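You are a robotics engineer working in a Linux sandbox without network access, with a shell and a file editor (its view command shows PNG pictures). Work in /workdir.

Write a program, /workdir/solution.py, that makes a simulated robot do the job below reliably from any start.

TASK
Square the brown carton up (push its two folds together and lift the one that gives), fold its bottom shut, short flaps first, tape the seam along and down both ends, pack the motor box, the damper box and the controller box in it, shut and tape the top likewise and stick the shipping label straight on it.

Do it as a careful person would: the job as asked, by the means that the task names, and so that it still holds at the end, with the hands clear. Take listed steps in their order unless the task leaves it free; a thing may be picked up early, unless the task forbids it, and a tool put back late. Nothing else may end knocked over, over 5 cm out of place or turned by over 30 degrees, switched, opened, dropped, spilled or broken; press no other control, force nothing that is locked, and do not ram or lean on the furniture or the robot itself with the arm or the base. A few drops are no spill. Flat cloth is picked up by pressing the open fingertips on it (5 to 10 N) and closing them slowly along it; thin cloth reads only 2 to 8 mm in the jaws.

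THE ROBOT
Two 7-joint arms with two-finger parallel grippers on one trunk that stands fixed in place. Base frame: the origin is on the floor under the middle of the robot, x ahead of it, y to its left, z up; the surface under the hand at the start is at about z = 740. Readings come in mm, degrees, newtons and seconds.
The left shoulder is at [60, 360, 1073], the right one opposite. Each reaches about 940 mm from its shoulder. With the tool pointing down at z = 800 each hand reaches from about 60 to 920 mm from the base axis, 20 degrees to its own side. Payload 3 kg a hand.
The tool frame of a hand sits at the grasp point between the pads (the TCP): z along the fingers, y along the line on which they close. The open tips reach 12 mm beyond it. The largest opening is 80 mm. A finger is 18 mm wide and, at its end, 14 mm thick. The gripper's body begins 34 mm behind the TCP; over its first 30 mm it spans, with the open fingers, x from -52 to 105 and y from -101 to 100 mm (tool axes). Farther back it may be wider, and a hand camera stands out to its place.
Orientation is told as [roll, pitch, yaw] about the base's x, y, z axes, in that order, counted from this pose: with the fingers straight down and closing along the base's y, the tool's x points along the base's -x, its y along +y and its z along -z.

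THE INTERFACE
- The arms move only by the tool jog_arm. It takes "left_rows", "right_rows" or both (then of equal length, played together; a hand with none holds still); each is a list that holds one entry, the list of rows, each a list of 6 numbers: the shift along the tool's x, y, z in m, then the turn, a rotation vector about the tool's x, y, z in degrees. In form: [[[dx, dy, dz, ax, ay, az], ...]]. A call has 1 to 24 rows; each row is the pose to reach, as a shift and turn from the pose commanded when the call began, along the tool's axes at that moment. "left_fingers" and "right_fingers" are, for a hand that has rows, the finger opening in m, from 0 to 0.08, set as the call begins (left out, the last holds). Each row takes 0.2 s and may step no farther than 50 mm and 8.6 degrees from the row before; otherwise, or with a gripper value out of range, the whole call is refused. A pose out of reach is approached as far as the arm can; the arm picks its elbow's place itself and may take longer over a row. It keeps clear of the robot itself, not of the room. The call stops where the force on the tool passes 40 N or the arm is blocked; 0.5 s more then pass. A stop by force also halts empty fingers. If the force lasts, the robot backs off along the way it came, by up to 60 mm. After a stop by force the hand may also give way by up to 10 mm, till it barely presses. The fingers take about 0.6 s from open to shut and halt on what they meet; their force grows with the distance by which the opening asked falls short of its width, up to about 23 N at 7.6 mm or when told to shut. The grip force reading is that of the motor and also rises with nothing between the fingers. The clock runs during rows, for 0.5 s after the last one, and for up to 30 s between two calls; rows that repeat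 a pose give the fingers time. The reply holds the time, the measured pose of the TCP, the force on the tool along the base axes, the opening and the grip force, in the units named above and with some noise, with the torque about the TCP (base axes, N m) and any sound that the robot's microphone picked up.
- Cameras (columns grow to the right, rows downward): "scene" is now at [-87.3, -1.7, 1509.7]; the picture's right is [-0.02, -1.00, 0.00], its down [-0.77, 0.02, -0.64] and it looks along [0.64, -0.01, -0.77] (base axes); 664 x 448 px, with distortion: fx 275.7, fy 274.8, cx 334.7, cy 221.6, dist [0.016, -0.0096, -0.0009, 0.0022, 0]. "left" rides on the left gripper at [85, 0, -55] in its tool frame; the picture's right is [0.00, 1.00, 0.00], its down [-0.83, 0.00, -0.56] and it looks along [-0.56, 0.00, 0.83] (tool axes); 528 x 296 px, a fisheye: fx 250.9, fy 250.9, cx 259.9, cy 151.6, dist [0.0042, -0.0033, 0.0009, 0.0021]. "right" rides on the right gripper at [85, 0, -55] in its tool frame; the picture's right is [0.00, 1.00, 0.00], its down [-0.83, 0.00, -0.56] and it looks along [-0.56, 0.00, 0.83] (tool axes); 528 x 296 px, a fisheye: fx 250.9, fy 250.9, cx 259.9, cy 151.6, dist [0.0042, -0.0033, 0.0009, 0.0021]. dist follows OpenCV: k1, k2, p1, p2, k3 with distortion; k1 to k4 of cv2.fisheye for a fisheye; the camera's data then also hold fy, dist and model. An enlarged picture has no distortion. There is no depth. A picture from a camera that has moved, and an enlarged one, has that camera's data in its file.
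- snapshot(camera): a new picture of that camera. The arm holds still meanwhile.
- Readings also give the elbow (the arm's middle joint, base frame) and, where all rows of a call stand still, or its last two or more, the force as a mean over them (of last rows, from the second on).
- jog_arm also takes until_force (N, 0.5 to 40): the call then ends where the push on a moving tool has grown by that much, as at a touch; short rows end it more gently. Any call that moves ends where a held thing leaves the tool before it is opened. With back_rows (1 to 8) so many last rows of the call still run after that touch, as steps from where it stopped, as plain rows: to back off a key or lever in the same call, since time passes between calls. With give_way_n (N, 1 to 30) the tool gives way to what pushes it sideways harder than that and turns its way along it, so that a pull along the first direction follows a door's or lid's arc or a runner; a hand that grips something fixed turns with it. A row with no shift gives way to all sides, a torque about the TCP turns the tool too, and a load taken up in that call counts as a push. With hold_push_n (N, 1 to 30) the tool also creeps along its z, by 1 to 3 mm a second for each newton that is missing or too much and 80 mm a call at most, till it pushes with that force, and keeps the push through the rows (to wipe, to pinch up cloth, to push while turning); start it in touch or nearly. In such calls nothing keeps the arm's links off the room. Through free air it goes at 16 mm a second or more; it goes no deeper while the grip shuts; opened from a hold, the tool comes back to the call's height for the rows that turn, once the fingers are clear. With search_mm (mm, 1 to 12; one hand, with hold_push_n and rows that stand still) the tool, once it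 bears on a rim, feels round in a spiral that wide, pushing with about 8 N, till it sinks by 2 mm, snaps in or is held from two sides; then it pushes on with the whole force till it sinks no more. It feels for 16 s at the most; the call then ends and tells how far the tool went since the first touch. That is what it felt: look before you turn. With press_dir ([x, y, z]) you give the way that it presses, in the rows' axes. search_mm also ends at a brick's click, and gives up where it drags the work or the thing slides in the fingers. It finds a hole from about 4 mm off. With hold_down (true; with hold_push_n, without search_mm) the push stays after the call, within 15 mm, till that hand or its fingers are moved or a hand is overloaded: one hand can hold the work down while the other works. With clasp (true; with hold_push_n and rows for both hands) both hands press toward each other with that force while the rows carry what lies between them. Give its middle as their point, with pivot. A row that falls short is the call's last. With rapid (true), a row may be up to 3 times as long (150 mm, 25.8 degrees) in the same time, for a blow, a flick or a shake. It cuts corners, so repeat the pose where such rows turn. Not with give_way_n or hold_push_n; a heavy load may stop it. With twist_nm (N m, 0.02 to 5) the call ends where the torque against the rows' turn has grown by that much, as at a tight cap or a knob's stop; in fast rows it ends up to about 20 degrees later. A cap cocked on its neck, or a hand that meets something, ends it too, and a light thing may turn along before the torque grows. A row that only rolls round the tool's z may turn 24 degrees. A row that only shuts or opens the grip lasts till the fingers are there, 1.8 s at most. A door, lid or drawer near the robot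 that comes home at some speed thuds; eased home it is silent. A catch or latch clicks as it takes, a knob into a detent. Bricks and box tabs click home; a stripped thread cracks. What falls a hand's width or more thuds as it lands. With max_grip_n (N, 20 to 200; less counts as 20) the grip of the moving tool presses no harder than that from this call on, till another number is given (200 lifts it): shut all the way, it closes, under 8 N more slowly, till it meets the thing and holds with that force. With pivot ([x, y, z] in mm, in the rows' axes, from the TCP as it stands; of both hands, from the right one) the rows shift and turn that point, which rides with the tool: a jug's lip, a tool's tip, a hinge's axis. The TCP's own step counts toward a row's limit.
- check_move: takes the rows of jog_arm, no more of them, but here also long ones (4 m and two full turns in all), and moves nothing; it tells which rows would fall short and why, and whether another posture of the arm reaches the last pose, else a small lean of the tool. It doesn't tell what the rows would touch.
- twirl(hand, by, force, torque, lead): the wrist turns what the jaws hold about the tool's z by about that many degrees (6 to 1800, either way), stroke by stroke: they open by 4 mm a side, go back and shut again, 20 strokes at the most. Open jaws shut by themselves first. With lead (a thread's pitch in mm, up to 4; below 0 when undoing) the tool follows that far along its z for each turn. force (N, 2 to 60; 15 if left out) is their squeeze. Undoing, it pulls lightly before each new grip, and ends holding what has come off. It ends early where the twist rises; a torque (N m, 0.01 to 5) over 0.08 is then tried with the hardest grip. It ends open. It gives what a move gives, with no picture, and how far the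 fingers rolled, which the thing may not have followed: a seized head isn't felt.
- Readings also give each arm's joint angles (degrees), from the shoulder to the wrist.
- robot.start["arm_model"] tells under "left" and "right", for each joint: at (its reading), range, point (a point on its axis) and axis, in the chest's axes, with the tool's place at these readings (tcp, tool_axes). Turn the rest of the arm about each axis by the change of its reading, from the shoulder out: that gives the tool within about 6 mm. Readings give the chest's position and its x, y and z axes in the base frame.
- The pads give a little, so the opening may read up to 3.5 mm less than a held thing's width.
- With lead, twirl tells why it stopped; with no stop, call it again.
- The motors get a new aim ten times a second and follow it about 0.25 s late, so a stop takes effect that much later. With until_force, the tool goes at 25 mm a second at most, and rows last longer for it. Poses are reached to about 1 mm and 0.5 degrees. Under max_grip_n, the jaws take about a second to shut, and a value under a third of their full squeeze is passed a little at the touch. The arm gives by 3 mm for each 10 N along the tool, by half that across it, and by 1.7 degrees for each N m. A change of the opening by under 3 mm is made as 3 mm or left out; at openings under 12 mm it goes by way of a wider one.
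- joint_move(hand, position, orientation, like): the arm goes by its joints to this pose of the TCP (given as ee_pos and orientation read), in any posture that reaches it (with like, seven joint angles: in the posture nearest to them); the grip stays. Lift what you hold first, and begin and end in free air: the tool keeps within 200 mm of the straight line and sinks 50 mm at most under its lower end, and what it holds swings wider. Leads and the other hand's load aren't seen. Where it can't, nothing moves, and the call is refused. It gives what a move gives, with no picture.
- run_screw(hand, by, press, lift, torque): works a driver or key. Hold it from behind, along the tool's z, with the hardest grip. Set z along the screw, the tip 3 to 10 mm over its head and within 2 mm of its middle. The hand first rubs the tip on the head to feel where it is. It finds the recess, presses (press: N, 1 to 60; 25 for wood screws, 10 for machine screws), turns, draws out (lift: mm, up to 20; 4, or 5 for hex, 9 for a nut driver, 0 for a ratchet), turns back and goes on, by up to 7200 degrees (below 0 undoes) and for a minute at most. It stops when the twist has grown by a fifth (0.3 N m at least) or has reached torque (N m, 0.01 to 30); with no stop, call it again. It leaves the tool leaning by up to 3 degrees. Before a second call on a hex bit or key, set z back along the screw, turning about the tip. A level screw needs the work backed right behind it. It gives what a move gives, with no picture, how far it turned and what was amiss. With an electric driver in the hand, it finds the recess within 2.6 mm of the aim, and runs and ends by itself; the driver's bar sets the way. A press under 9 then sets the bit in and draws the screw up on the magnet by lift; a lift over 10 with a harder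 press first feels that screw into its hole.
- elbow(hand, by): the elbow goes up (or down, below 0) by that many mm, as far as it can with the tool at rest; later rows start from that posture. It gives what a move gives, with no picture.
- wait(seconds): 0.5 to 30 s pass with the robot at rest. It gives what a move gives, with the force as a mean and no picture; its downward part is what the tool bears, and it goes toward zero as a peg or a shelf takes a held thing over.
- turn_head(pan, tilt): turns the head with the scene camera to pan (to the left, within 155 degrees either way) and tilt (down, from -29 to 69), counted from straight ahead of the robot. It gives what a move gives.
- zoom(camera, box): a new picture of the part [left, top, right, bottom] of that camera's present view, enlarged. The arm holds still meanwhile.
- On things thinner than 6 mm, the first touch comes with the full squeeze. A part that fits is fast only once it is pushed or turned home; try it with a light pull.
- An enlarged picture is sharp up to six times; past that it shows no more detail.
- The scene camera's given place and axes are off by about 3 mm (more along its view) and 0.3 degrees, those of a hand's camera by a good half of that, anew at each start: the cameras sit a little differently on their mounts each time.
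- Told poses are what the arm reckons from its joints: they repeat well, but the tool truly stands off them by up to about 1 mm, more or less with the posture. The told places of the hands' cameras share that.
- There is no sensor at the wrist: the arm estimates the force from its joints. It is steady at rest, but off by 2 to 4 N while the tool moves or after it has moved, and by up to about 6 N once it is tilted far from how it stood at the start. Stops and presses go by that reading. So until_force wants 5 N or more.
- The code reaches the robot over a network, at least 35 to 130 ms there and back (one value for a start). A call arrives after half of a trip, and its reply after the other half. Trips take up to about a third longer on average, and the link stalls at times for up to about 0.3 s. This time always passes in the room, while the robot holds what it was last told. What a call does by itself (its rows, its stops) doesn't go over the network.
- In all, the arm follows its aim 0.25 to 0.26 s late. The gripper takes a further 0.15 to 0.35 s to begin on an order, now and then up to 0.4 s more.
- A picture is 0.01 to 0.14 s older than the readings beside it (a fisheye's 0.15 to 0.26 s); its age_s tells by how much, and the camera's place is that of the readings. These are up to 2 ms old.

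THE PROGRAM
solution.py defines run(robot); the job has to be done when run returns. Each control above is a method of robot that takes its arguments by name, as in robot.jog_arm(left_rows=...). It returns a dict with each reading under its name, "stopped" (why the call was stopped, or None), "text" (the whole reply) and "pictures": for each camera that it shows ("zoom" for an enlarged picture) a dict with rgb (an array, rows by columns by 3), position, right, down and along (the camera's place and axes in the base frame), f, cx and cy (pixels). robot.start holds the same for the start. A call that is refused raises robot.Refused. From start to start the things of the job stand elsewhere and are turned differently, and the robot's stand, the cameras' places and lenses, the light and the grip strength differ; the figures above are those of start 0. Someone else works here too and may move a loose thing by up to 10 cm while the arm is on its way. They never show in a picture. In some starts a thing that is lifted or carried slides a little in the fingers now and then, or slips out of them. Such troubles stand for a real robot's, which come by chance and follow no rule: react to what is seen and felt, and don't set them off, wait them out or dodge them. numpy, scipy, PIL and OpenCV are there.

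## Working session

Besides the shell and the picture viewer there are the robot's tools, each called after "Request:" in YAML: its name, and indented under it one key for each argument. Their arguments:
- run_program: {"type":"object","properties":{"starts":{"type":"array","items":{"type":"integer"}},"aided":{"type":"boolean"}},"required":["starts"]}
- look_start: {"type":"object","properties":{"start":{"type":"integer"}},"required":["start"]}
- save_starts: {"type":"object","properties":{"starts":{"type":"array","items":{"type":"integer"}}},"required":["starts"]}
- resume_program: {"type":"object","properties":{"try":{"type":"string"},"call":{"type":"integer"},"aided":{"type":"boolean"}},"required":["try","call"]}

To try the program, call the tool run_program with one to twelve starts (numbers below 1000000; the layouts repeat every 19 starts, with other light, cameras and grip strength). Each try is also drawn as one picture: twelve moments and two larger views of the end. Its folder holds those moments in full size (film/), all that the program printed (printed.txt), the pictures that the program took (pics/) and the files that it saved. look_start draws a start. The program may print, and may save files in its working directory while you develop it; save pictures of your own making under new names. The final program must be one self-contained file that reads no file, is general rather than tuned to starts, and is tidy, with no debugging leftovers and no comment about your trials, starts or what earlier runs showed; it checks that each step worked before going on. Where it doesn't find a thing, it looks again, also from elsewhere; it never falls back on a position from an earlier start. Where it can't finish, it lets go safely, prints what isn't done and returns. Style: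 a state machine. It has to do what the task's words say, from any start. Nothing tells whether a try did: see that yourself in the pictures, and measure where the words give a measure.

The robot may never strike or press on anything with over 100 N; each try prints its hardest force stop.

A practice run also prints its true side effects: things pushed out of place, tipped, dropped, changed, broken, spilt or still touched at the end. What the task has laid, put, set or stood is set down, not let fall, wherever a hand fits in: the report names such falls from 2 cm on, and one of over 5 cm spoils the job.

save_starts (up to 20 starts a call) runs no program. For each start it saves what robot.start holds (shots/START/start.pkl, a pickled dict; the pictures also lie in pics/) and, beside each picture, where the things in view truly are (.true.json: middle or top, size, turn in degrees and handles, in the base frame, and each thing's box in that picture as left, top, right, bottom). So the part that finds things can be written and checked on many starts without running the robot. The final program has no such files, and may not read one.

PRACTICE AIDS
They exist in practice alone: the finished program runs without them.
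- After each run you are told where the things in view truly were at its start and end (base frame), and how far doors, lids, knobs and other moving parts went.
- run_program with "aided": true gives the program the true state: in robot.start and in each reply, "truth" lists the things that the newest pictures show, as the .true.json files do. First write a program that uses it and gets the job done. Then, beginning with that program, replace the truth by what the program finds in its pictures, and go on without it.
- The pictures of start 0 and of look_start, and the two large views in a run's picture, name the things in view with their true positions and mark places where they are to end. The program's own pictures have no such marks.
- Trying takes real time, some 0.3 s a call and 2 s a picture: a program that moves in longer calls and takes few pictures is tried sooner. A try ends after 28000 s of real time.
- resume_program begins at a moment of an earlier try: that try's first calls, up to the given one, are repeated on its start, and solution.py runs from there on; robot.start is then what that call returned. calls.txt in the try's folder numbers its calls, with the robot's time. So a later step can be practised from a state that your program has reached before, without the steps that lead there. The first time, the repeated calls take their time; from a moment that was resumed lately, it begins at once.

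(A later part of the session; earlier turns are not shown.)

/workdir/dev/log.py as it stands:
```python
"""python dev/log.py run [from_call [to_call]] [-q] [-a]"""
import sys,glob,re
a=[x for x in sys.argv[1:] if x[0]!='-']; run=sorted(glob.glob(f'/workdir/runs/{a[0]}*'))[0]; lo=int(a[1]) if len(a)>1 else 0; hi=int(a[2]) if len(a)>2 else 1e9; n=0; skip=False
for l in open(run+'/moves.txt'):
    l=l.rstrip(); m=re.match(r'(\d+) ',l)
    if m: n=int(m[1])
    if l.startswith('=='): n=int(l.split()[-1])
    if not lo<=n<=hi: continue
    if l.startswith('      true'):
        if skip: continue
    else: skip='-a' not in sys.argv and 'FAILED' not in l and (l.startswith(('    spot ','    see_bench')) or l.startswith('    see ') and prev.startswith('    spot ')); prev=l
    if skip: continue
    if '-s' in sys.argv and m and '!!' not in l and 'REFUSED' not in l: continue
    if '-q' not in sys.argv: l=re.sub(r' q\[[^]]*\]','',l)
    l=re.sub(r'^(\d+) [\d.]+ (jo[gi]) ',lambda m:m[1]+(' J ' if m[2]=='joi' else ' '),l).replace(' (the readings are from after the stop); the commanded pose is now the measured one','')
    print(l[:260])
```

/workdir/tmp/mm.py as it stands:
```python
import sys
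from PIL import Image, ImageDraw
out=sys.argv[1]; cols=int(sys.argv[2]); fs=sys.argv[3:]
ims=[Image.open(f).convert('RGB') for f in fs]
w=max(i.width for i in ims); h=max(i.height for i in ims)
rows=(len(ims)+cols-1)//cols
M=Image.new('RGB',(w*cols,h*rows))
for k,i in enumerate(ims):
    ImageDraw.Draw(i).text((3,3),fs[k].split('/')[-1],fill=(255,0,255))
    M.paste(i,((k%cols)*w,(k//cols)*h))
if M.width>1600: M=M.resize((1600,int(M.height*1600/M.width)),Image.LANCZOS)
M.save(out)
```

```bash
cd /workdir; sed -n 1,320p src/h_job.py
```

```text
# ---------------------------------------------------------------- the job

STEPS = ["square the carton", "fold the bottom shut", "tape the bottom", "turn the carton upright",
         *[f"pack the {name}" for name in BOX_SIZES], "fold the top shut", "tape the top", "stick the label on"]
TRIES = 6


class Job:
    """The state machine. Each state is a method that returns the next one."""

    def __init__(self, robot):
        self.robot = robot
        self.arms = Arms(robot)
        self.eyes = Eyes(robot, self.arms)
        self.bench = self.carton = None
        self.things, self.views = {}, []
        self.squaring_site = self.folding_site = self.taping_site = None
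        self.put_back = None
        self.done = set()

    def run(self, state):
        visits = {}
        while state:
            key = state.__name__, len(self.done)
            visits[key] = visits.get(key, 0) + 1
            if visits[key] > TRIES:
                break
            try:
                state = state()
            except (Trouble, self.robot.Refused) as trouble:
                print(f"{state.__name__}: {trouble}")
                if isinstance(trouble, Slip):
                    self.put_back = None
                self.let_go()
                state = self.recover(state)
        self.let_go()
        missing = [step for step in STEPS if step not in self.done]
        print("Not done: " + ", ".join(missing) if missing else "All done.")

    def recover(self, state):
        """Find everything anew, then take the state up again."""
        try:
            self.look_round()
        except (Trouble, self.robot.Refused) as trouble:
            print(f"look_round: {trouble}")
        return state

    # ------------------------------------------------------------ getting there and away

    def safe_height(self):
        top = self.carton.blocks()[0].height if self.carton else 0
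        return TABLE + max(260, top + 90)

    def overheads(self, hand, pose):
        """Poses at a safe height over another, drawn in towards the shoulder more and more."""
        high = shifted(pose, Z * max(0, self.safe_height() - hand_points(pose)[:, 2].min()))
        inward = heading(bearing(SHOULDER[hand] - pose[0]))
        options = [shifted(high, inward * way) for way in range(0, 260, 25)]
        return [option for option in options
                if Plan([(hand, option)], margin=80).rating([self.bench], 10) > 10] or options

    def approach(self, hand, pose, then=None):
        self.arms.travel(hand, self.overheads(hand, pose)[::2], then or pose)

    def innermost_first(self, point):
        """The order in which the hands can take up places on either side of a point."""
        return sorted(HANDS, key=lambda hand: SIDE[hand] * (self.arms.aim[hand][0] - point)[1])

    def approach_both(self, pose_of, first, then):
        for hand in self.innermost_first(self.carton.at()):
            self.approach(hand, pose_of(self.carton, hand, *first), pose_of(self.carton, hand, *then))

    def rise(self, *hands):
        """Lift hands out of the work."""
        ways = {}
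        for hand in hands:
            pose, top = self.arms.aim[hand], self.overheads(hand, self.arms.aim[hand])[0]
            ways[hand] = [shifted(pose, Z * (top[0] - pose[0])[2] * 0.6), top]
        self.arms.glide(**ways)

    def let_go(self):
        """Put back what is held, open the hands and take them to rest."""
        def withdraw(hand):
            fingers = self.arms.aim[hand][1][:, 2]
            self.arms.grip(hand, min(80, self.arms.width(hand) + 20))
            if fingers[2] > -0.7:
                self.arms.shift(hand, -50 * fingers, step=15)
            self.rise(hand)

        steps = [self.put_back] if self.put_back else []
        self.put_back = None
        steps += [lambda hand=hand: withdraw(hand) for hand in HANDS
                  if self.arms.aim[hand][0][2] < self.safe_height() - 1]
        steps += [lambda hand=hand: self.arms.rest(hand) for hand in HANDS]
        for step in steps:
            try:
                step()
            except (Trouble, self.robot.Refused) as trouble:
                print(f"letting go: {trouble}")

    def obstacles(self, *without):
        return [self.bench] + [thing for name, thing in self.things.items() if name not in without]

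    def drag(self, hand, start, end, opening):
        """Press the fingertips on a thing and slide it."""
        self.approach(hand, start)
        self.arms.move(hand, shifted(start, 80 * Z), shifted(start, 12 * Z), grip=opening)
        self.arms.move(hand, shifted(start, -3 * Z), step=4)
        self.arms.move(hand, shifted(end, -3 * Z), step=8, swing=2.5)
        self.arms.move(hand, shifted(end, 15 * Z), step=6)
        self.rise(hand)

    # ------------------------------------------------------------ looking

    def view(self, hand, point, distance, azimuths):
        """Bring a hand's camera over a point, from the first of the sides that suits the arm."""
        azimuth, _ = choose(azimuths, lambda side: Plan([(hand, viewing_pose(point, distance, side))]), [],
                            lambda side: 0.25 * abs(side - azimuths[0]))
        self.arms.travel(hand, [viewing_pose(point, distance, azimuth + SIDE[hand] * more) for more in (0, 15, 30)])

    def look_round(self):
        """Find the things on the table with the scene camera."""
        self.arms.rest(*HANDS)
        picture = self.eyes.overview()
        self.bench = self.bench or see_bench(picture)
        wanted = [GUN, LABEL] + [name for name in BOX_SIZES if f"pack the {name}" not in self.done]
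        for name in wanted:
            rough = spot(name, picture, self.bench)
            self.things[name] = see(name, self.eyes.close_up("scene", rough.at(up=30), 90), rough) if name in BOX_SIZES else rough
        self.carton = spot_carton(picture, self.bench, [self.carton or Carton(0, 0, -95, LYING, 2)])

    def look_at_carton(self, *expected):
        """Measure the carton with both hand cameras; it should be much like one of those expected."""
        expected = expected or (self.carton,)
        outline = expected[0].blocks()[0]
        middle = outline.at(up=outline.height / 2)
        for hand in self.innermost_first(middle):
            self.view(hand, middle, 440, [SIDE[hand] * side for side in (100, 115, 130, 145, 85)])
        self.views = [self.eyes.close_up(hand, middle, 240) for hand in HANDS]
        self.carton = see_carton(self.views, expected)
        return self.carton

    def look_down_at(self, hand, name, pose):
        """Measure a thing from above the pose that is to take it."""
        hover = shifted(pose, 150 * Z)
        self.approach(hand, hover, pose)
        self.arms.move(hand, hover, grip=80)
        expected = self.things[name]
        picture = self.eyes.close_up(hand, expected.at(up=40), 190 if name == GUN else 110)
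        self.things[name] = seen = see(name, picture, expected)
        if seen.offset(expected) > 20 or abs(seen.yaw - expected.yaw) > 15:
            raise Trouble(f"the {name} has moved")
        return seen

    # ------------------------------------------------------------ boxes

    def take_box(self, hand, name, box, hold):
        self.things[name] = box
        box = self.look_down_at(hand, name, box_grip(box, *hold))
        grip = box_grip(box, *hold)
        self.arms.move(hand, shifted(grip, 40 * Z), grip=jaw_opening(box))
        self.arms.move(hand, grip, step=8)
        if abs(self.arms.grip(hand, 0) - box.width) > 7:
            raise Trouble(f"the {name} is not in the hand")
        return grip

    def release_box(self, hand, box):
        self.arms.grip(hand, box.width + 13)
        self.arms.shift(hand, 20 * Z, step=8)

    def park(self, names, room):
        """Move one of some boxes out of the room that is needed now, to where it is handy later."""
        best = []
        for name in names:
            box, things = self.things[name], self.obstacles(name) + [self.carton]
            for hand in HANDS:
                (_, turned), rating = choose(box_grips(box), lambda grip: taking_plan(hand, grip[0], box, 90), things)
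                best.append((min(rating, 25), hand == "right", name, hand, turned))
        best.sort(key=lambda entry: entry[:2], reverse=True)
        if best[0][0] < 8:
            return self.nudge(best[0][2])
        ways = [(name, hand, box) for rating, _, name, hand, box in best if rating >= 8 and name == best[0][2]]
        later = np.vstack([room, self.working_room()])
        demands = (later, 25, True), (later, 10, True), (later, 10, False), (room, 10, False)
        for demand, (name, hand, box) in product(demands, ways):
            spot = self.free_spot(name, hand, box, *demand)
            if spot:
                return self.carry(name, hand, box, spot)
        raise Trouble(f"there is no free place for the {name}")

    def free_spot(self, name, hand, box, room, least, handy):
        bench, things = self.bench, self.obstacles(name) + [self.carton]
        at_packing = self.obstacles(name) + [packing_carton(self.taping_site)]
        others = [self.things[other] for other in BOX_SIZES if other in self.things and other != name]
        spots = [replace(box, x=x, y=y, yaw=yaw) for x in bench.front + np.arange(40, 420, 15)
                 for y in bench.left - np.arange(30, 880, 15) for yaw in range(-135, 181, 45)
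                 if hand == "right" or y > -150]
        spots.sort(key=lambda spot: spot.offset(box) + 0.2 * abs(wrap(spot.yaw - box.yaw)))
        for spot in spots:
            outline = spot.points()
            if (outline[:, 0].min() > bench.front + 10 and outline[:, 1].min() > bench.left - 895
                    and spot.distance(room) > 22 and clearance(outline, others) > 30
                    and clearance(outline, things) > 14
                    and taking_plan(hand, box_grip(spot), spot, 90).rating(things, least) > least
                    and (not handy or packing_grip(name, spot, at_packing)[1] > min(least, 18))):
                return spot
        return None

    def carry(self, name, hand, box, spot):
        self.arms.rest(OTHER[hand])
        grip, goal = self.take_box(hand, name, box, ()), box_grip(spot)
        self.put_back = lambda: self.arms.move(hand, shifted(grip, 70 * Z), grip, step=15)
        lifted = shifted(grip, 70 * Z)
        self.arms.move(hand, lifted, *swinging(hand, lifted, shifted(goal, 70 * Z)), shifted(goal, 12 * Z), step=25)
        self.arms.move(hand, goal, step=4)
        self.put_back = None
        self.release_box(hand, spot)
        self.things[name] = spot
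        self.rise(hand)

    def nudge(self, name):
        """Slide a box that the jaws cannot get at away from what hems it in."""
        box, things = self.things[name], self.obstacles(name) + [self.carton]

        def plan(option):
            hand, camera, goal = option
            poses = [pressing_pose(place, 0, box.height, camera) for place in (box, goal)]
            return Plan([(hand, pose) for pose in poses], opening=0, margin=12)

        goals = [replace(box, x=box.x + 60 * cos(way), y=box.y + 60 * sin(way)) for way in range(0, 360, 30)]
        goals = [goal for goal in goals if goal.x > self.bench.front + 70
                 and clearance(box.toward(goal, 0.5).points(), things) > 3
                 and clearance(goal.points(), things) > 8]
        if not goals:
            raise Trouble(f"the {name} is hemmed in")
        goal = max(goals, key=lambda goal: max(
            clearance(hand_points(pose, jaw_opening(box)), things) for pose, _ in box_grips(goal)))
        (hand, camera, _), _ = choose(list(product(HANDS, range(0, 360, 30), [goal])), plan, things)
        self.arms.rest(OTHER[hand])
        self.drag(hand, *[pose for _, pose in plan((hand, camera, goal)).moves], 0)
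        self.things[name] = goal

    # ------------------------------------------------------------ states

    def survey(self):
        self.look_round()
        self.squaring_site, self.folding_site, self.taping_site = choose_sites(
            self.carton, self.bench, self.obstacles(*BOX_SIZES))
        return self.clear_table

    def working_room(self):
        """The room near the table that taping, turning over and packing will take."""
        points = np.vstack([working_plan(self.taping_site).points(), hand_points(gun_grip(self.things[GUN]), 50)])
        return points[points[:, 2] < TABLE + 70]

    def squaring_room(self):
        """The room near the table that sliding the flat carton, squaring it and standing it up will take."""
        standing = replace(self.squaring_site, stance=BOTTOM_UP, shear=90)
        points = np.vstack([squaring_plan(self.squaring_site).points()]
                           + [self.carton.toward(self.squaring_site, share).points() for share in (0, 0.33, 0.67)]
                           + [standing.toward(self.folding_site, share).points() for share in (0, 0.5, 1)])
        return points[points[:, 2] < TABLE + 70]

    def clear(self, room):
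        """Move the boxes out of some room."""
        for _ in range(8):
            names = [name for name in BOX_SIZES if name in self.things and self.things[name].distance(room) < 12]
            if not names:
                return
            self.park(names, room)
        raise Trouble("the boxes are still in the way")

    def clear_table(self):
        self.clear(self.squaring_room())
        return self.slide_carton

    def can_square(self):
        things = self.obstacles()
        return squaring_plan(self.carton).rating(things) > min(20, squaring_plan(self.squaring_site).rating(things) - 8)

    def slide_carton(self):
        """Bring the flat carton to where both hands can get at its folds."""
        self.look_round()
        if self.carton.shear < 30 and not self.can_square():
            self.clear(self.squaring_room())
            beyond = self.carton.toward(self.squaring_site, 1.15)
            self.drag("right", *[pressing_pose(place, 52, 12.3, 0) for place in (self.carton, beyond)], 80)
            self.carton = self.squaring_site
        if abs(self.look_at_carton().shear - 90) < 14:
            return self.stand_carton
        return self.square if self.can_square() else self.slide_carton

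    def square(self):
        """Push the two folds together, lift the one that gives and swing it past square."""
        arms, carton, start = self.arms, self.carton, self.carton.shear

        def raising(*keys):
            return [raising_pose(carton, *key) for key in keys]

        self.approach("left", backing_pose(carton, start, 10))
        self.approach("right", raising_pose(carton, start, -14))
        arms.glide(left=[backing_pose(carton, start, 10, up) for up in (100, 20)],
                   right=raising((start, -14, 100), (start, -14, 20)), grip=80)
        arms.move("left", backing_pose(carton, start, 10), backing_pose(carton, start), step=5)
        if start < 8:
            self.break_folds()
        else:
            arms.move("right", *raising((start, -14, -4), (start, 2, -4)), step=5)
        keys = [(shear, 120 / shear) for shear in (20, 32, 45, 60, 70, 76) if shear > (start if start > 8 else 40)]
        if keys:
            arms.glide(left=[backing_pose(carton, shear) for shear, _ in keys], right=raising(*keys), step=7)
        arms.press("right", 10, *[arms.aim["right"]] * 5)
        arms.move("left", *[backing_pose(carton, *key) for key in ((90, 12, 20), (90, 60, 110), (45, 190, 260))])
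        offset = arms.aim["right"][0] - raising_pose(carton, max(start, 76))[0]
        arms.press("right", 10, *[shifted(pose, offset) for pose in raising(*[(shear,) for shear in range(85, 126, 5)])],
                   step=7)
        arms.move("right", *raising((135,)), step=4)
        self.robot.wait(seconds=8)
```

```bash
cd /workdir; sed -n 320,610p src/h_job.py; cat dev/patch.py dev/build.py dev/x_hold.py
```

```text
        self.robot.wait(seconds=8)
        arms.move("right", *raising((120, 0, 4), (105, 0, 6), (90, -3, 8), (80, -8, 25)), step=8)
        self.carton = replace(carton, shear=85)
        self.rise("right")
        if abs(self.look_at_carton().shear - 90) > 14:
            return self.slide_carton
        self.done.add("square the carton")
        return self.stand_carton

    def break_folds(self):
        """Squeeze the flat carton and lift its right fold; the push eases if the walls part."""
        arms, carton = self.arms, self.carton

        def push(*keys, step):
            arms.move("right", *[raising_pose(carton, *key) for key in keys], step=step)
            return arms.force("right") @ carton.e

        for up in (0, -1.5, 1.5):
            if push((2, -14, up), (2, 22, up), step=4) > 12:
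                if push((6, 22, up), (10, 19, up), (15, 15), (20, 11), (30, 8), step=6) < 16:
                    return
                push((15, 15), (2, 15, up), step=8)
            push((2, -14, up), step=6)
        raise Trouble("neither fold gives")

    def stand_carton(self):
        """Lift the squared carton by a flap and stand it bottom up."""
        arms, carton = self.arms, self.carton
        if carton.stance != LYING:
            self.clear(self.working_room())
            return self.turn_for_short_flaps
        site = self.folding_site
        way = choose_tipping(carton, site, self.obstacles())
        arms.rest("right")
        self.approach("left", lifting_pose(carton, 60), lifting_pose(carton))
        arms.move("left", lifting_pose(carton, 60), grip=36)
        arms.move("left", lifting_pose(carton), step=12)
        self.pinch()
        arms.move("left", *way[:-1], step=18, swing=5)
        arms.move("left", way[-1], step=4)
        self.carton = replace(site, shear=carton.shear)
        self.unpinch()
        self.look_at_carton(self.carton, carton)
        return self.stand_carton

    def pinch(self):
        if not 0.8 < self.arms.grip("left", 0) < 8:
            raise Trouble("the flap is not in the hand")

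    def unpinch(self):
        self.arms.grip("left", 30)
        self.arms.shift("left", -45 * self.arms.aim["left"][1][:, 2], step=15)
        self.rise("left")

    def turn_carton(self, site):
        """Slide the open carton to a site by its left flap; say whether it was there already."""
        carton = self.carton
        if carton.offset(site) < 18 and abs(carton.yaw - site.yaw) < 5:
            return True
        goal = replace(carton, x=site.x, y=site.y, yaw=site.yaw)
        self.arms.rest("right")
        self.approach("left", pinching_pose(carton, 50))
        self.arms.move("left", pinching_pose(carton, 50), grip=44)
        self.arms.move("left", pinching_pose(carton), step=12)
        self.pinch()
        self.arms.move("left", *[pinching_pose(carton.toward(goal, share)) for share in np.linspace(0, 1, 6)[1:]],
                       step=8, swing=3)
        self.carton = goal
        self.unpinch()
        self.look_at_carton()
        return False

    def turn_for_short_flaps(self):
        return self.fold_short_flaps if self.turn_carton(self.folding_site) else self.turn_for_short_flaps

    def fold_short_flaps(self):
        """Fold both short flaps well past flat, so that they stay down."""
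        arms, carton = self.arms, self.carton
        self.approach_both(short_flap_pose, (0, 110, 15, 25), (60, 60))
        arms.move_both(short_flap_pose, carton, (0, 110, 15, 25), (0, 60, 15, 15), grip=80, step=25)
        arms.move_both(short_flap_pose, carton, (0, 60), (20, 60), (40, 60), (60, 60), (80, 60), (90, 57, 20),
                       (100, 52, 25), (105, 40, 20), (115, 32), (135, 30, 10), (150, 30, 8), (161, 30, 5), step=5.5)
        self.robot.wait(seconds=4)
        arms.move_both(short_flap_pose, carton, (135, 30, 10), (120, 30), (90, 30), (45, 45), (0, 80, 15, 20), step=10)
        self.rise(*HANDS)
        carton = self.look_at_carton(replace(carton, near=86, far=86))
        return self.turn_for_long_flaps if min(carton.near, carton.far) > 60 else self.turn_for_short_flaps

    def turn_for_long_flaps(self):
        return self.fold_long_flaps if self.turn_carton(self.taping_site) else self.turn_for_long_flaps

    def swing_long_flaps(self, goal, rest):
        """Push both long flaps in to an angle, from which they spring back to another."""
        arms, carton = self.arms, self.carton
        start = min(carton.left, carton.right, 0) - 22
        self.approach_both(long_flap_pose, (start, 105), (goal,))
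        arms.move_both(long_flap_pose, carton, (start, 105), (start,), grip=60, step=20)
        arms.move_both(long_flap_pose, carton, *[(angle,) for angle in np.linspace(start, goal, 9)[1:]], step=5.5)
        self.robot.wait(seconds=3)
        back = rest - 15
        arms.move_both(long_flap_pose, carton, *[(angle,) for angle in np.linspace(goal, back, 4)[1:]],
                       (back - 10, 100), step=10)
        self.rise(*HANDS)
        return self.look_at_carton(replace(carton, left=rest, right=rest))

    def fold_long_flaps(self):
        carton = self.swing_long_flaps(86, 50)
        if min(carton.left, carton.right) < 32:
            return self.fold_long_flaps
        self.done.add("fold the top shut" if carton.stance == UPRIGHT else "fold the bottom shut")
        return self.tape

    def tape(self):
        """Hold the long flaps down and run the gun up the far end, along the seam and down the near end."""
        arms, carton = self.arms, self.carton

        def roll(*keys, **how):
            arms.move("right", *[taping_pose(carton, *key) for key in keys], **how)

        grip = gun_grip(self.look_down_at("right", GUN, gun_grip(self.things[GUN])))
        self.approach("left", seam_holding_pose(carton, 70), seam_holding_pose(carton, 0))
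        arms.move("left", seam_holding_pose(carton, 75), grip=78)
        arms.move("left", seam_holding_pose(carton, -4), step=6)
        arms.move("right", shifted(grip, 45 * Z), grip=50)
        arms.move("right", grip, step=10)
        if not 17 < arms.grip("right", 0) < 27:
            raise Trouble("the tape gun is not in the hand")
        self.put_back = lambda: self.lay_gun(grip)
        beside = shifted(taping_pose(carton, 560 - carton.x, 45), -130 * carton.n)
        arms.move("right", shifted(grip, 70 * Z), shifted(grip, 190 * Z + min(0, 560 - grip[0][0]) * X), beside,
                  taping_pose(carton, 150, 35), step=25, swing=5)
        roll((137, -48), step=20)
        roll((120, -48), (120, -2), step=4.5)
        roll((118, 6), (114, 10), (105, 9), step=3)
        roll((55, 9), step=5)
        arms.move("left", seam_holding_pose(carton, 30), side_holding_pose(carton, 60, 56),
                  side_holding_pose(carton, 20), grip=60)
        arms.move("left", side_holding_pose(carton, -5), step=4)
        roll((0, 8, 24), (-70, 7, 50), (-112, 7, 50), step=6, swing=3)
        roll((-121, 7, 50), (-126, 2, 50), (-127, -6, 50), (-123, -10, 50), (-119, -14, 50), step=3)
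        roll((-119, -48, 50), step=5)
        roll((-150, -48, 50), (-170, -20, 40), (-170, 60, 25), step=8)
        arms.move("left", side_holding_pose(carton, 30), side_holding_pose(carton, 120, 60), step=20)
        self.put_back = None
        self.lay_gun(grip)
        self.carton = replace(carton, left=90, right=90, near=90, far=90)
        self.rise(*HANDS)
        carton = self.look_at_carton()
        if min(carton.left, carton.right) < 80:
            raise Trouble("the tape does not hold")
        self.done.add("tape the top" if carton.stance == UPRIGHT else "tape the bottom")
        return self.stick_label if carton.stance == UPRIGHT else self.roll_over

    def lay_gun(self, grip):
        self.arms.shift("right", 60 * Z, step=20)
        self.arms.move("right", shifted(grip, 220 * Z), shifted(grip, 20 * Z), step=30, swing=5)
        self.arms.move("right", shifted(grip, Z / 2), step=5)
        self.arms.grip("right", 55)
        self.arms.shift("right", 50 * Z, step=20)

    def roll_over(self):
        """Clasp the carton and roll it a quarter turn away, twice, so that it stands on its bottom."""
        arms, carton = self.arms, self.carton
        if carton.stance == UPRIGHT:
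            self.done.add("turn the carton upright")
            return self.spread_flaps
        site = rolled_site(self.taping_site, ON_END if carton.stance == BOTTOM_UP else UPRIGHT)
        goal = carton.toward(site, 1)

        def rolling(start, hand, roll, *key):
            return clasping_pose(start.toward(goal, min(1, roll / 45)), hand, roll, *key)

        self.approach_both(rolling, (0, 0, 50), (0, 0, 0))
        arms.move_both(rolling, carton, (0, 100, 50), (0, 0, 15), grip=50 if carton.stance == BOTTOM_UP else 70)
        arms.move_both(rolling, carton, (0, 0, -4), step=4)
        arms.move_both(rolling, carton, *[(roll, 10, -4) for roll in range(0, 91, 10)], step=10, swing=4)
        arms.move_both(rolling, carton, (90, -0.5, -4), (90, -0.5, 12), step=3.5)
        arms.move_both(rolling, carton, (90, 20, 50))
        flaps = 90 if site.stance == ON_END else 0
        self.carton = replace(site, left=flaps, right=flaps, near=flaps, far=flaps)
        self.rise(*HANDS)
        self.look_at_carton(self.carton, carton)
        return self.roll_over

    def spread_flaps(self):
        """Bend the long flaps outward, to make room for the hand."""
        arms, carton = self.arms, self.carton
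        if max(carton.left, carton.right) < -28:
            return self.pack
        self.approach_both(spreading_pose, (0, 110, 14), (40, 58))
        arms.move_both(spreading_pose, carton, (0, 110, 14), (0, 60, 14), grip=60, step=20)
        arms.move_both(spreading_pose, carton, (20, 60), (40, 58), (60, 55), (80, 55), step=6)
        arms.move_both(spreading_pose, carton, (50, 58), (20, 62), (10, 100, 5), step=15)
        self.rise(*HANDS)
        self.look_at_carton(replace(carton, left=-39, right=-39))
        return self.spread_flaps

    def pack(self):
        """Put the next box into the carton."""
        name = next((name for name in BOX_SIZES if f"pack the {name}" not in self.done), None)
        if name is None:
            return self.raise_flaps
        arms, carton, berth = self.arms, self.carton, BERTHS[name]
        box, rating = packing_grip(name, self.things[name], self.obstacles(name) + [carton])
        if rating < 3:
            self.park([name], self.working_room())
            return self.pack
        arms.rest("left")
        grip = self.take_box("right", name, box, berth.hold)
        self.put_back = lambda: arms.move("right", lifted, grip, step=15)
        goal = box_grip(packed_box(carton, name), *berth.hold)
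        height = carton.at(up=carton.rim + FLAP + 16 + box.height)[2]
        lifted = shifted(grip, Z * (height - grip[0][2]))
        over = np.array([*carton.at()[:2], height]), goal[1]
        aside = shifted(goal, berth.sidestep * carton.n)
        way_in = [shifted(over, -60 * Z), shifted(aside, 70 * Z)]
        arms.move("right", lifted, *swinging("right", lifted, over), step=30)
        self.put_back = None
        arms.move("right", *way_in, step=15)
        arms.move("right", shifted(aside, 35 * Z), shifted(goal, 20 * Z), goal, step=6)
        self.release_box("right", box)
        arms.move("right", *way_in[::-1], over, step=14)
        del self.things[name]
        self.rise("right")
        self.look_at_carton()
        self.done.add(f"pack the {name}")
        return self.pack

    def raise_flaps(self):
        """Stand the spread flaps up again."""
        if min(self.carton.left, self.carton.right) > -22:
            return self.turn_for_short_flaps
        self.swing_long_flaps(13, -8)
        return self.raise_flaps

    def stick_label(self):
        """Peel the label off its feeder, lay one end down and let go once the left hand presses on that."""
        arms, carton = self.arms, self.carton
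        pinch = choose_pinch(self.things[LABEL], self.obstacles(LABEL) + [carton])
        target = Label(*carton.at(0, 35)[:2], carton.yaw, carton.rim + 1.7)
        arms.rest("left")
        label = self.look_down_at("right", LABEL, peeling_pose(self.things[LABEL], pinch, 48, 4))

        def peeling(*keys):
            return [peeling_pose(label, pinch, *key) for key in keys]

        def laying(*keys):
            return [laying_pose(target, pinch, *key) for key in keys]

        def dabbing(*keys):
            return [dabbing_pose(target, *key) for key in keys]

        arms.move("right", *peeling((90, 20)), grip=30)
        arms.move("right", *peeling((75, 4), (48, 4), (19 + 31 * cos(pinch.pitch), 31 * sin(pinch.pitch))), step=6)
        arms.grip("right", 0)
        arms.move("right", *peeling((38, 45), (45, 80), (70, 130)), step=8)
        self.rise("right")
        arms.travel("right", laying((61, 190), (100, 220)), *laying((88, 42)))
        self.approach("left", *dabbing((-170, 150, 60), (-42, 0, 0)))
        arms.move("left", *dabbing((-130, 80, 50)), grip=16)
        arms.move("right", *laying((58, 108)), step=15)
        arms.move("right", *laying((58, 88), (70, 66), (88, 42)), step=4)
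        arms.move("left", *dabbing((-60, 10, 20), (-42, 0, 10)), step=15)
        arms.move("left", *dabbing((-42, 0, -3)), step=3)
        arms.grip("right", 30)
        arms.move("right", *laying((112, 38), (135, 45)), step=4)
        arms.shift("right", 60 * Z, 120 * Z - 160 * target.n - 80 * target.e)
        self.things[LABEL] = target
        arms.move("left", *dabbing((-42, 0, 12)), step=4)
        arms.rest("right")
        arms.grip("left", 0)
        for along in (0, 40, -40):
            arms.move("left", *dabbing(*product([along], (0, 26, -26), (12, 3, -3, -3, 12))), step=15)
        self.rise("left")
        self.look_at_carton()
        see(LABEL, self.views[0], target)
        self.done.add("stick the label on")
        return None


def run(robot):
    job = Job(robot)
    job.run(job.survey)
# ---- development aid (not part of the final program)
import json, pickle, traceback, time, sys
from PIL import Image
np.set_printoptions(suppress=True, precision=1, legacy='1.25')
class Spy:
    def __init__(s, robot):
        s.robot=robot; s.Refused=robot.Refused; s.n=RESUME[0] if RESUME else 0; s.truth={}; s.log=open('moves.txt','w'); s.peak=0
        s.start=dict(robot.start)
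        if RESUME:
            if 'left_ee_pos' not in s.start: s.start=dict(s.wait(seconds=0.5))
            s.start['pictures']={c:s.snapshot(camera=c)['pictures'][c] for c in('scene','left','right')}
        s.take(s.start)
    def take(s,r):
        for t in r.get('truth',[]): s.truth[t['name']]=dict(t,n=s.n)
    def __getattr__(s,name):
        def call(**k):
            s.n+=1
            fr=[f for f in traceback.extract_stack() if f.name in Job.__dict__ and f.name!='run' or f.name=='<module>'][-9:]; fr=[fr[0]]+[f for f in fr if f.name!='<module>']; where=' '.join(f'{f.name}:{f.lineno}' for f in fr[1:][:1]+fr[2:][-1:])
            try: r=getattr(s.robot,name)(**k)
            except s.Refused as e:
                s.log.write(f'{s.n} {name} {where} REFUSED {e}\n'); s.log.flush(); raise
            s.take(r)
            for p in r.get('pictures',{}).values(): p['truth']=r.get('truth'); p['n']=s.n; p['camera_name']=k.get('camera')
            if 'left_ee_pos' in r:
                hs=[h for h in HANDS if h+'_rows' in k or k.get('hand')==h]
                ex=[l for l in r['text'].split('\n') if l and not l.startswith(('clock','left_','right_','chest','head','left joints','right joints','stops so far'))]
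                s.log.write(f"{s.n} {r['clock']} {name[:3]} {where} "+' '.join(f"| {h[0]} {np.round(r[h+'_ee_pos']).astype(int).tolist()} F{np.round(r[h+'_wrist_force']).astype(int).tolist()} w{r[h+'_grip_width']:.0f} q{np.round(r[h+'_joint angles']).astype(int).tolist()}".replace(', ',',') for h in hs)+(' !! '+' / '.join(ex) if ex else '')+'\n'); s.log.flush()
                if any('reach' in l for l in ex): print('   reach',s.n,where,ex[0][:170])
            return r
        return call
def true_carton(T,guess):
    c=T['brown carton']; w=T['brown carton back wall']; now=lambda k,d: T[k]['now'] if k in T and T[k]['n']>=c['n']-2 else d
    f=np.array(c['centre']); b=np.array(w['centre']); shear=180-w['now']
    if c['tilt']<45: return Carton(f[0],f[1],c['yaw'],LYING,shear)
    m=(f+b)/2; st=UPRIGHT if m[2]<820 else ON_END if m[2]<861 else BOTTOM_UP
    ref=guess.yaw if guess and guess.stance!=LYING else -20
    if st==ON_END: yaw=ref+wrap(c['yaw']-90-ref,180); m=m-37*heading(yaw)
    else: yaw=ref+wrap(c['yaw']-ref,180)
    if st==ON_END: return Carton(m[0],m[1],yaw,st,90,90,90,90,90)
    end='top' if st==UPRIGHT else 'bottom'; g=guess if guess and guess.stance==st else Carton(0,0,0,st)
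    near,far=('right','left') if st==UPRIGHT else('left','right')
    return Carton(m[0],m[1],yaw,st,shear if st==BOTTOM_UP else 180-shear,now(f'brown carton back {end} flap',g.left),now(f'brown carton front {end} flap',g.right),now(f'brown carton {near} {end} flap',g.near),now(f'brown carton {far} {end} flap',g.far))
def true_thing(T,name,guess=None):
    if name==GUN: t=T['red tape gun']; return Gun(*t['centre'][:2],t['yaw'])
    if name==LABEL: t=T['shipping label']; return Label(*t['centre'][:2],t['yaw']+270,t['centre'][2]-TABLE)
    t=T[name]; yaw=t['yaw']+(90 if name=='damper box' else 0)
    if guess: yaw=guess.yaw+wrap(yaw-guess.yaw,90 if name=='motor box' else 180)
    return Block(*t['centre'][:2],yaw,*BOX_SIZES[name])
def true_bench(T):
    o=np.array(T['landing cloth']['centre'][:2])-[495,389] if 'landing cloth' in T else np.array([50,-50]); o=np.round(o/50)*50
    t=T.get('carton leaflet') or print('   no leaflet') or dict(centre=[o[0]+835,o[1]-120],yaw=-90)
    return Bench(335+o[0],330+o[1],Block(*t['centre'][:2],t['yaw']+90,193,420,265))
def brief(t):
    return type(t).__name__[0]+'('+' '.join(f'{v:.1f}' if isinstance(v,float) else str(v) for v in t.__dict__.values())+')' if isinstance(t,Thing) else str(t)
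def keep(kind,pics,args,true):
    name=f"case_{pics[-1]['n']:03d}_{kind}.pkl"
    pickle.dump(dict(kind=kind,pics=[{k:(cv2.imencode('.png',v)[1] if k=='rgb' else v) for k,v in p.items()} for p in pics],args=repr(args),true=repr(true)),open(name,'wb'))
def instrument(spy):
    G=globals(); init=View.__init__
    def keeping(s,picture,*a,**k): init(s,picture,*a,**k); s.picture=dict(picture,table_tint=s.table_tint)
    View.__init__=keeping
    def wrapit(fn,true_of=lambda a:None):
        real=G.get(fn)
        if not real: return
        def f(*a):
            isv=lambda x: isinstance(x,View) or isinstance(x,list) and x and isinstance(x[0],View)
            pics=[v.picture for x in a if isv(x) for v in (x if isinstance(x,list) else [x])]; rest=tuple(x for x in a if not isv(x))
            try: true=true_of(a) if spy.truth else None
            except KeyError as e: true=None
            keep(fn+('_'+a[0][:3] if isinstance(a[0],str) else ''),pics,rest,true)
            t0=time.process_time(); err=None
            try: r=real(*a)
            except Trouble as e: r='FAILED '+str(e); err=e
            spy.log.write(f'    {fn} {a[0] if isinstance(a[0],str) else ""} {brief(r)} {time.process_time()-t0:.1f}s\n'+(f'      true {brief(true)}\n' if true else ''))
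            if MODE=='aided' and true and fn in('see','see_carton') and pics[0]['camera_name']!='scene': return true
            if err: raise err
            return r
        G[fn]=f
    T=spy.truth
    fresh=lambda k: T[k]['n']>=spy.n-2 or None
    wrapit('see_bench')
    wrapit('spot',lambda a:true_thing(T,a[0]))
    wrapit('see',lambda a:true_thing(T,a[0],a[2]))
    wrapit('spot_carton',lambda a:true_carton(T,a[2][0]))
    wrapit('see_carton',lambda a:fresh('brown carton') and true_carton(T,a[1][0]))
    for fn in('see_tape','see_packed','see_label','see_held'): wrapit(fn)
FIELDS=('bench','carton','things','squaring_site','folding_site','taping_site','done')
def run(robot):
    spy=Spy(robot); instrument(spy); job=Job(spy); out=open('states.txt','w'); t0=time.time()
    names=[n for n,f in Job.__dict__.items() if callable(f) and n in STATE_NAMES]
    for n in names:
        def w(f=getattr(job,n),n=n):
            out.write(f"{spy.n} {dict({k:getattr(job,k) for k in FIELDS},state=n,aim={h:(a[0].tolist(),a[1].tolist()) for h,a in job.arms.aim.items()})!r}\n"); out.flush()
            spy.log.write(f'== {n} {spy.n}\n')
            if n in STOP_AT: print('stopping at',n,spy.n); raise SystemExit
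            return f()
        w.__name__=n; setattr(job,n,w)
    state=job.survey
    if RESUME:
        d=eval(RESUME[1]); state=getattr(job,d.pop('state')); job.arms.aim={h:(np.array(a[0]),np.array(a[1])) for h,a in d.pop('aim').items()}; job.__dict__.update(d)
    if MAX_TROUBLE is not None:
        rec=job.recover; count=[0]
        def recover(state):
            count[0]+=1
            if count[0]>MAX_TROUBLE: print('too much trouble',spy.n); raise SystemExit
            return rec(state)
        job.recover=recover
    try: job.run(state)
    except SystemExit: pass
    json.dump(spy.truth,open('truth.json','w'))
    print('calls',spy.n,'real',round(time.time()-t0))
STATE_NAMES='survey clear_table slide_carton square stand_carton turn_for_short_flaps fold_short_flaps turn_for_long_flaps fold_long_flaps tape roll_over spread_flaps pack raise_flaps stick_label rub_label'.split()
STOP_AT=(); MAX_TROUBLE=1
"""python dev/build.py [final | aided | blind] [try call]  -> solution.py"""
import sys,glob,re
mode=sys.argv[1]
src=''.join(open(f).read() for f in sorted(glob.glob('/workdir/src/*.py')))
if mode!='final':
    res='None'
    extra=[a for a in sys.argv if a.endswith('.py')][1:]; sys.argv=[a for a in sys.argv if a not in extra]
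    if len(sys.argv)>3:
        run=glob.glob(f'/workdir/runs/{sys.argv[2]}*')[0]
        for l in open(run+'/states.txt'):
            k,rest=l.split(' ',1)
            if k==sys.argv[3]: res=repr((int(k),rest.strip()))
        assert res!='None'
    src+=f'\nMODE={mode!r}\nRESUME={res}\n'+open('/workdir/dev/patch.py').read()
    for f in extra: src+=open(f).read()
open('/workdir/solution.py','w').write(src)

_glide=Arms.glide; SHUT={}
def glide(s,*a,**k):
    hs=[h for h in HANDS if h in k]
    if k.get('grip') is not None:
        for h in hs: SHUT[h]=k['grip']==0
    _glide(s,*a,**k)
    fr=[f.name for f in traceback.extract_stack()]
    for h in hs:
        if (SHUT.get(h) and not(h=='left' and ('tape' in fr or 'stick_label' in fr)) and not {'turn_carton','nudge'}&set(fr)) or 'stick_label' in fr and h=='right' and s.aim[h][0][2]<900:
            s.robot.snapshot(camera=h); p,R=s.pose(h); T=s.robot.truth
            c=[(np.linalg.norm(np.array(t['centre'])-p),n,t) for n,t in T.items() if t['n']==s.robot.n and n in('red tape gun','shipping label',*BOX_SIZES)]
            if c and min(c)[0]<130:
                _,n,t=min(c); s.robot.log.write(f"      held {n[:8]} {(R.T@(np.array(t['centre'])-p)).round().astype(int).tolist()} yaw {t['yaw']} tilt {t['tilt']} c {t['centre']} z {t['foot_top_z']}"+(f" h {(R.T@(np.array(t['handles'][0])-p)).round().astype(int).tolist()}" if 'handles' in t else '')+'\n')
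Arms.glide=glide; MAX_TROUBLE=3
```

```bash
cd /workdir; ls runs/076_start44 runs/076_start44/film | head -60; python dev/log.py 076_start44 0 50 | cut -c1-230
```

```text
runs/076_start44:
calls.txt
case_003_see_bench.pkl
case_003_spot_carton.pkl
case_003_spot_con.pkl
case_003_spot_dam.pkl
case_003_spot_mot.pkl
case_003_spot_shi.pkl
case_003_spot_tap.pkl
case_004_see_mot.pkl
case_005_see_dam.pkl
case_006_see_con.pkl
case_009_see_mot.pkl
case_023_see_dam.pkl
case_029_spot_carton.pkl
case_029_spot_con.pkl
case_029_spot_dam.pkl
case_029_spot_mot.pkl
case_029_spot_shi.pkl
case_029_spot_tap.pkl
case_030_see_mot.pkl
case_031_see_dam.pkl
case_032_see_con.pkl
case_042_see_con.pkl
case_046_spot_carton.pkl
case_046_spot_con.pkl
case_046_spot_dam.pkl
case_046_spot_mot.pkl
case_046_spot_shi.pkl
case_046_spot_tap.pkl
case_047_see_mot.pkl
case_048_see_dam.pkl
case_049_see_con.pkl
case_055_spot_carton.pkl
case_055_spot_con.pkl
case_055_spot_dam.pkl
case_055_spot_mot.pkl
case_055_spot_shi.pkl
case_055_spot_tap.pkl
case_056_see_mot.pkl
case_057_see_dam.pkl
case_058_see_con.pkl
film
film.png
moves.txt
pics
printed.txt
solution.py
states.txt
truth.json

runs/076_start44/film:
00_0s.png
01_14s.png
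02_21s.png
03_34s.png
04_45s.png
05_52s.png
06_67s.png
07_72s.png
== survey 0
1 J survey:1264 look_round:1141 | l [390,600,1120] F[1,-2,0] w80
2 J survey:1264 look_round:1141 | r [430,-500,1121] F[-1,3,1] w80
    spot_carton  C(763.6 -233.3 -91.0 lying 2 0 0 0 0) 0.3s
      true C(763.0 -235.0 -91.0 lying 2.0 0 0 0 0)
== clear_table 6
7 J clear_table:1292 approach:1081 | r [602,-22,1012] F[-1,0,1] w80
8 clear_table:1292 look_down_at:1165 | r [603,-21,930] F[0,-1,0] w80
    see motor box B(605.2 -22.9 -73.2 56 56 50 0) 0.2s
      true B(605.0 -23.0 -73.0 56 56 50 0)
10 clear_table:1292 take_box:1179 | r [605,-23,820] F[-2,0,0] w80
11 clear_table:1292 take_box:1180 | r [605,-23,781] F[-1,1,2] w80
12 clear_table:1292 take_box:1181 | r [605,-23,781] F[-1,1,1] w56
      held motor bo [0, 0, 16] yaw 107.0 tilt 0 c [605.0, -23.0, 765.0] z [740.0, 790.0]
14 clear_table:1292 carry:1232 | r [676,101,792] F[0,0,-1] w56
      held motor bo [0, 1, 16] yaw 90.0 tilt 0 c [675.0, 101.0, 776.0] z [751.0, 802.0]
16 clear_table:1292 carry:1233 | r [676,101,781] F[0,0,0] w56
      held motor bo [0, 0, 16] yaw 90.0 tilt 0 c [676.0, 101.0, 765.0] z [740.0, 790.0]
18 clear_table:1292 release_box:1186 | r [676,101,780] F[-1,1,0] w69
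19 clear_table:1292 release_box:1187 | r [676,101,800] F[-1,1,1] w69
20 clear_table:1292 rise:1097 | r [676,101,1012] F[-1,-1,-2] w69
21 J clear_table:1292 approach:1081 | r [548,44,1013] F[-1,1,1] w69
22 clear_table:1292 look_down_at:1165 | r [586,76,915] F[-2,2,1] w80
    see damper box B(590.7 72.4 74.8 70 45 35 0) 0.2s
      true B(589.0 74.0 75.0 70 45 35 0)
24 clear_table:1292 take_box:1179 | r [590,73,806] F[0,0,0] w67
25 clear_table:1292 take_box:1180 | r [591,73,787] F[0,0,0] w67 !! stopped in row 4 (right hand): the force on the tool passed its limit at 40 N
26 let_go:1115 | r [591,73,787] F[0,0,-1] w80
27 let_go:1115 rise:1097 | r [552,41,1012] F[-1,1,-2] w80
28 J let_go:1115 | r [430,-500,1120] F[1,2,0] w80
    spot_carton  C(762.9 -230.7 -91.0 lying 2 0 0 0 0) 0.3s
      true C(763.0 -235.0 -91.0 lying 2.0 0 0 0 0)
== clear_table 32
33 J clear_table:1292 approach:1081 | l [705,-10,1013] F[-1,-1,1] w80
34 clear_table:1292 drag:1125 | l [705,-11,794] F[-1,0,-1] w0
35 clear_table:1292 drag:1126 | l [705,-11,782] F[-2,0,6] w0
36 clear_table:1292 drag:1127 | l [644,-11,781] F[-1,0,5] w0
37 clear_table:1292 drag:1128 | l [644,-11,797] F[0,-2,0] w0
38 clear_table:1292 rise:1097 | l [645,-11,1012] F[0,0,-2] w0
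39 J clear_table:1292 carry:1228 | l [391,600,1120] F[0,-1,-2] w0
40 J clear_table:1292 approach:1081 | r [646,-10,1012] F[-2,0,1] w80
41 clear_table:1292 look_down_at:1165 | r [644,-11,910] F[-1,-1,1] w80
    see controller box FAILED the controller box is not to be seen 0.3s
      true B(667.0 -13.0 -91.0 90 52 30 0)
43 let_go:1115 | r [644,-11,910] F[-2,-1,1] w80
44 let_go:1115 rise:1097 | r [645,-11,1012] F[-1,0,0] w80
45 J let_go:1115 | r [430,-500,1120] F[0,2,0] w80
    spot_carton  C(763.5 -231.8 -91.0 lying 2 0 0 0 0) 0.3s
      true C(763.0 -235.0 -91.0 lying 2.0 0 0 0 0)
== clear_table 49
50 J clear_table:1292 approach:1081 | l [677,-10,1012] F[0,-2,0] w0
```

```bash
cd /workdir; ls runs/076_start44/pics | head -40; cat runs/076_start44/printed.txt | head; python tmp/mm.py tmp/m.png 2 runs/076_start44/film/02_21s.png runs/076_start44/film/03_34s.png $(ls runs/076_start44/pics/*zoom.png | sed -n '6,7p')
```

```text
000_left.json
000_left.png
000_right.json
000_right.png
000_scene.json
000_scene.png
003_zoom.json
003_zoom.png
005_zoom.json
005_zoom.png
006_zoom.json
006_zoom.png
007_zoom.json
007_zoom.png
011_zoom.json
011_zoom.png
016_right.json
016_right.png
018_right.json
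018_right.png
020_right.json
020_right.png
028_zoom.json
028_zoom.png
036_zoom.json
036_zoom.png
037_zoom.json
037_zoom.png
038_zoom.json
038_zoom.png
039_zoom.json
039_zoom.png
052_zoom.json
052_zoom.png
057_zoom.json
057_zoom.png
058_zoom.json
058_zoom.png
060_zoom.json
060_zoom.png
clear_table: stopped in row 4 (right hand): the force on the tool passed its limit at 40 N (the readings are from after the stop); the commanded pose is now the measured one
clear_table: the controller box is not to be seen
clear_table: stopped in row 6 (left hand): the force on the tool passed its limit at 40 N (the readings are from after the stop); the commanded pose is now the measured one
clear_table: stopped in row 4 (left hand): the force on the tool passed its limit at 45 N (the readings are from after the stop); the commanded pose is now the measured one
too much trouble 64
calls 64 real 94
```

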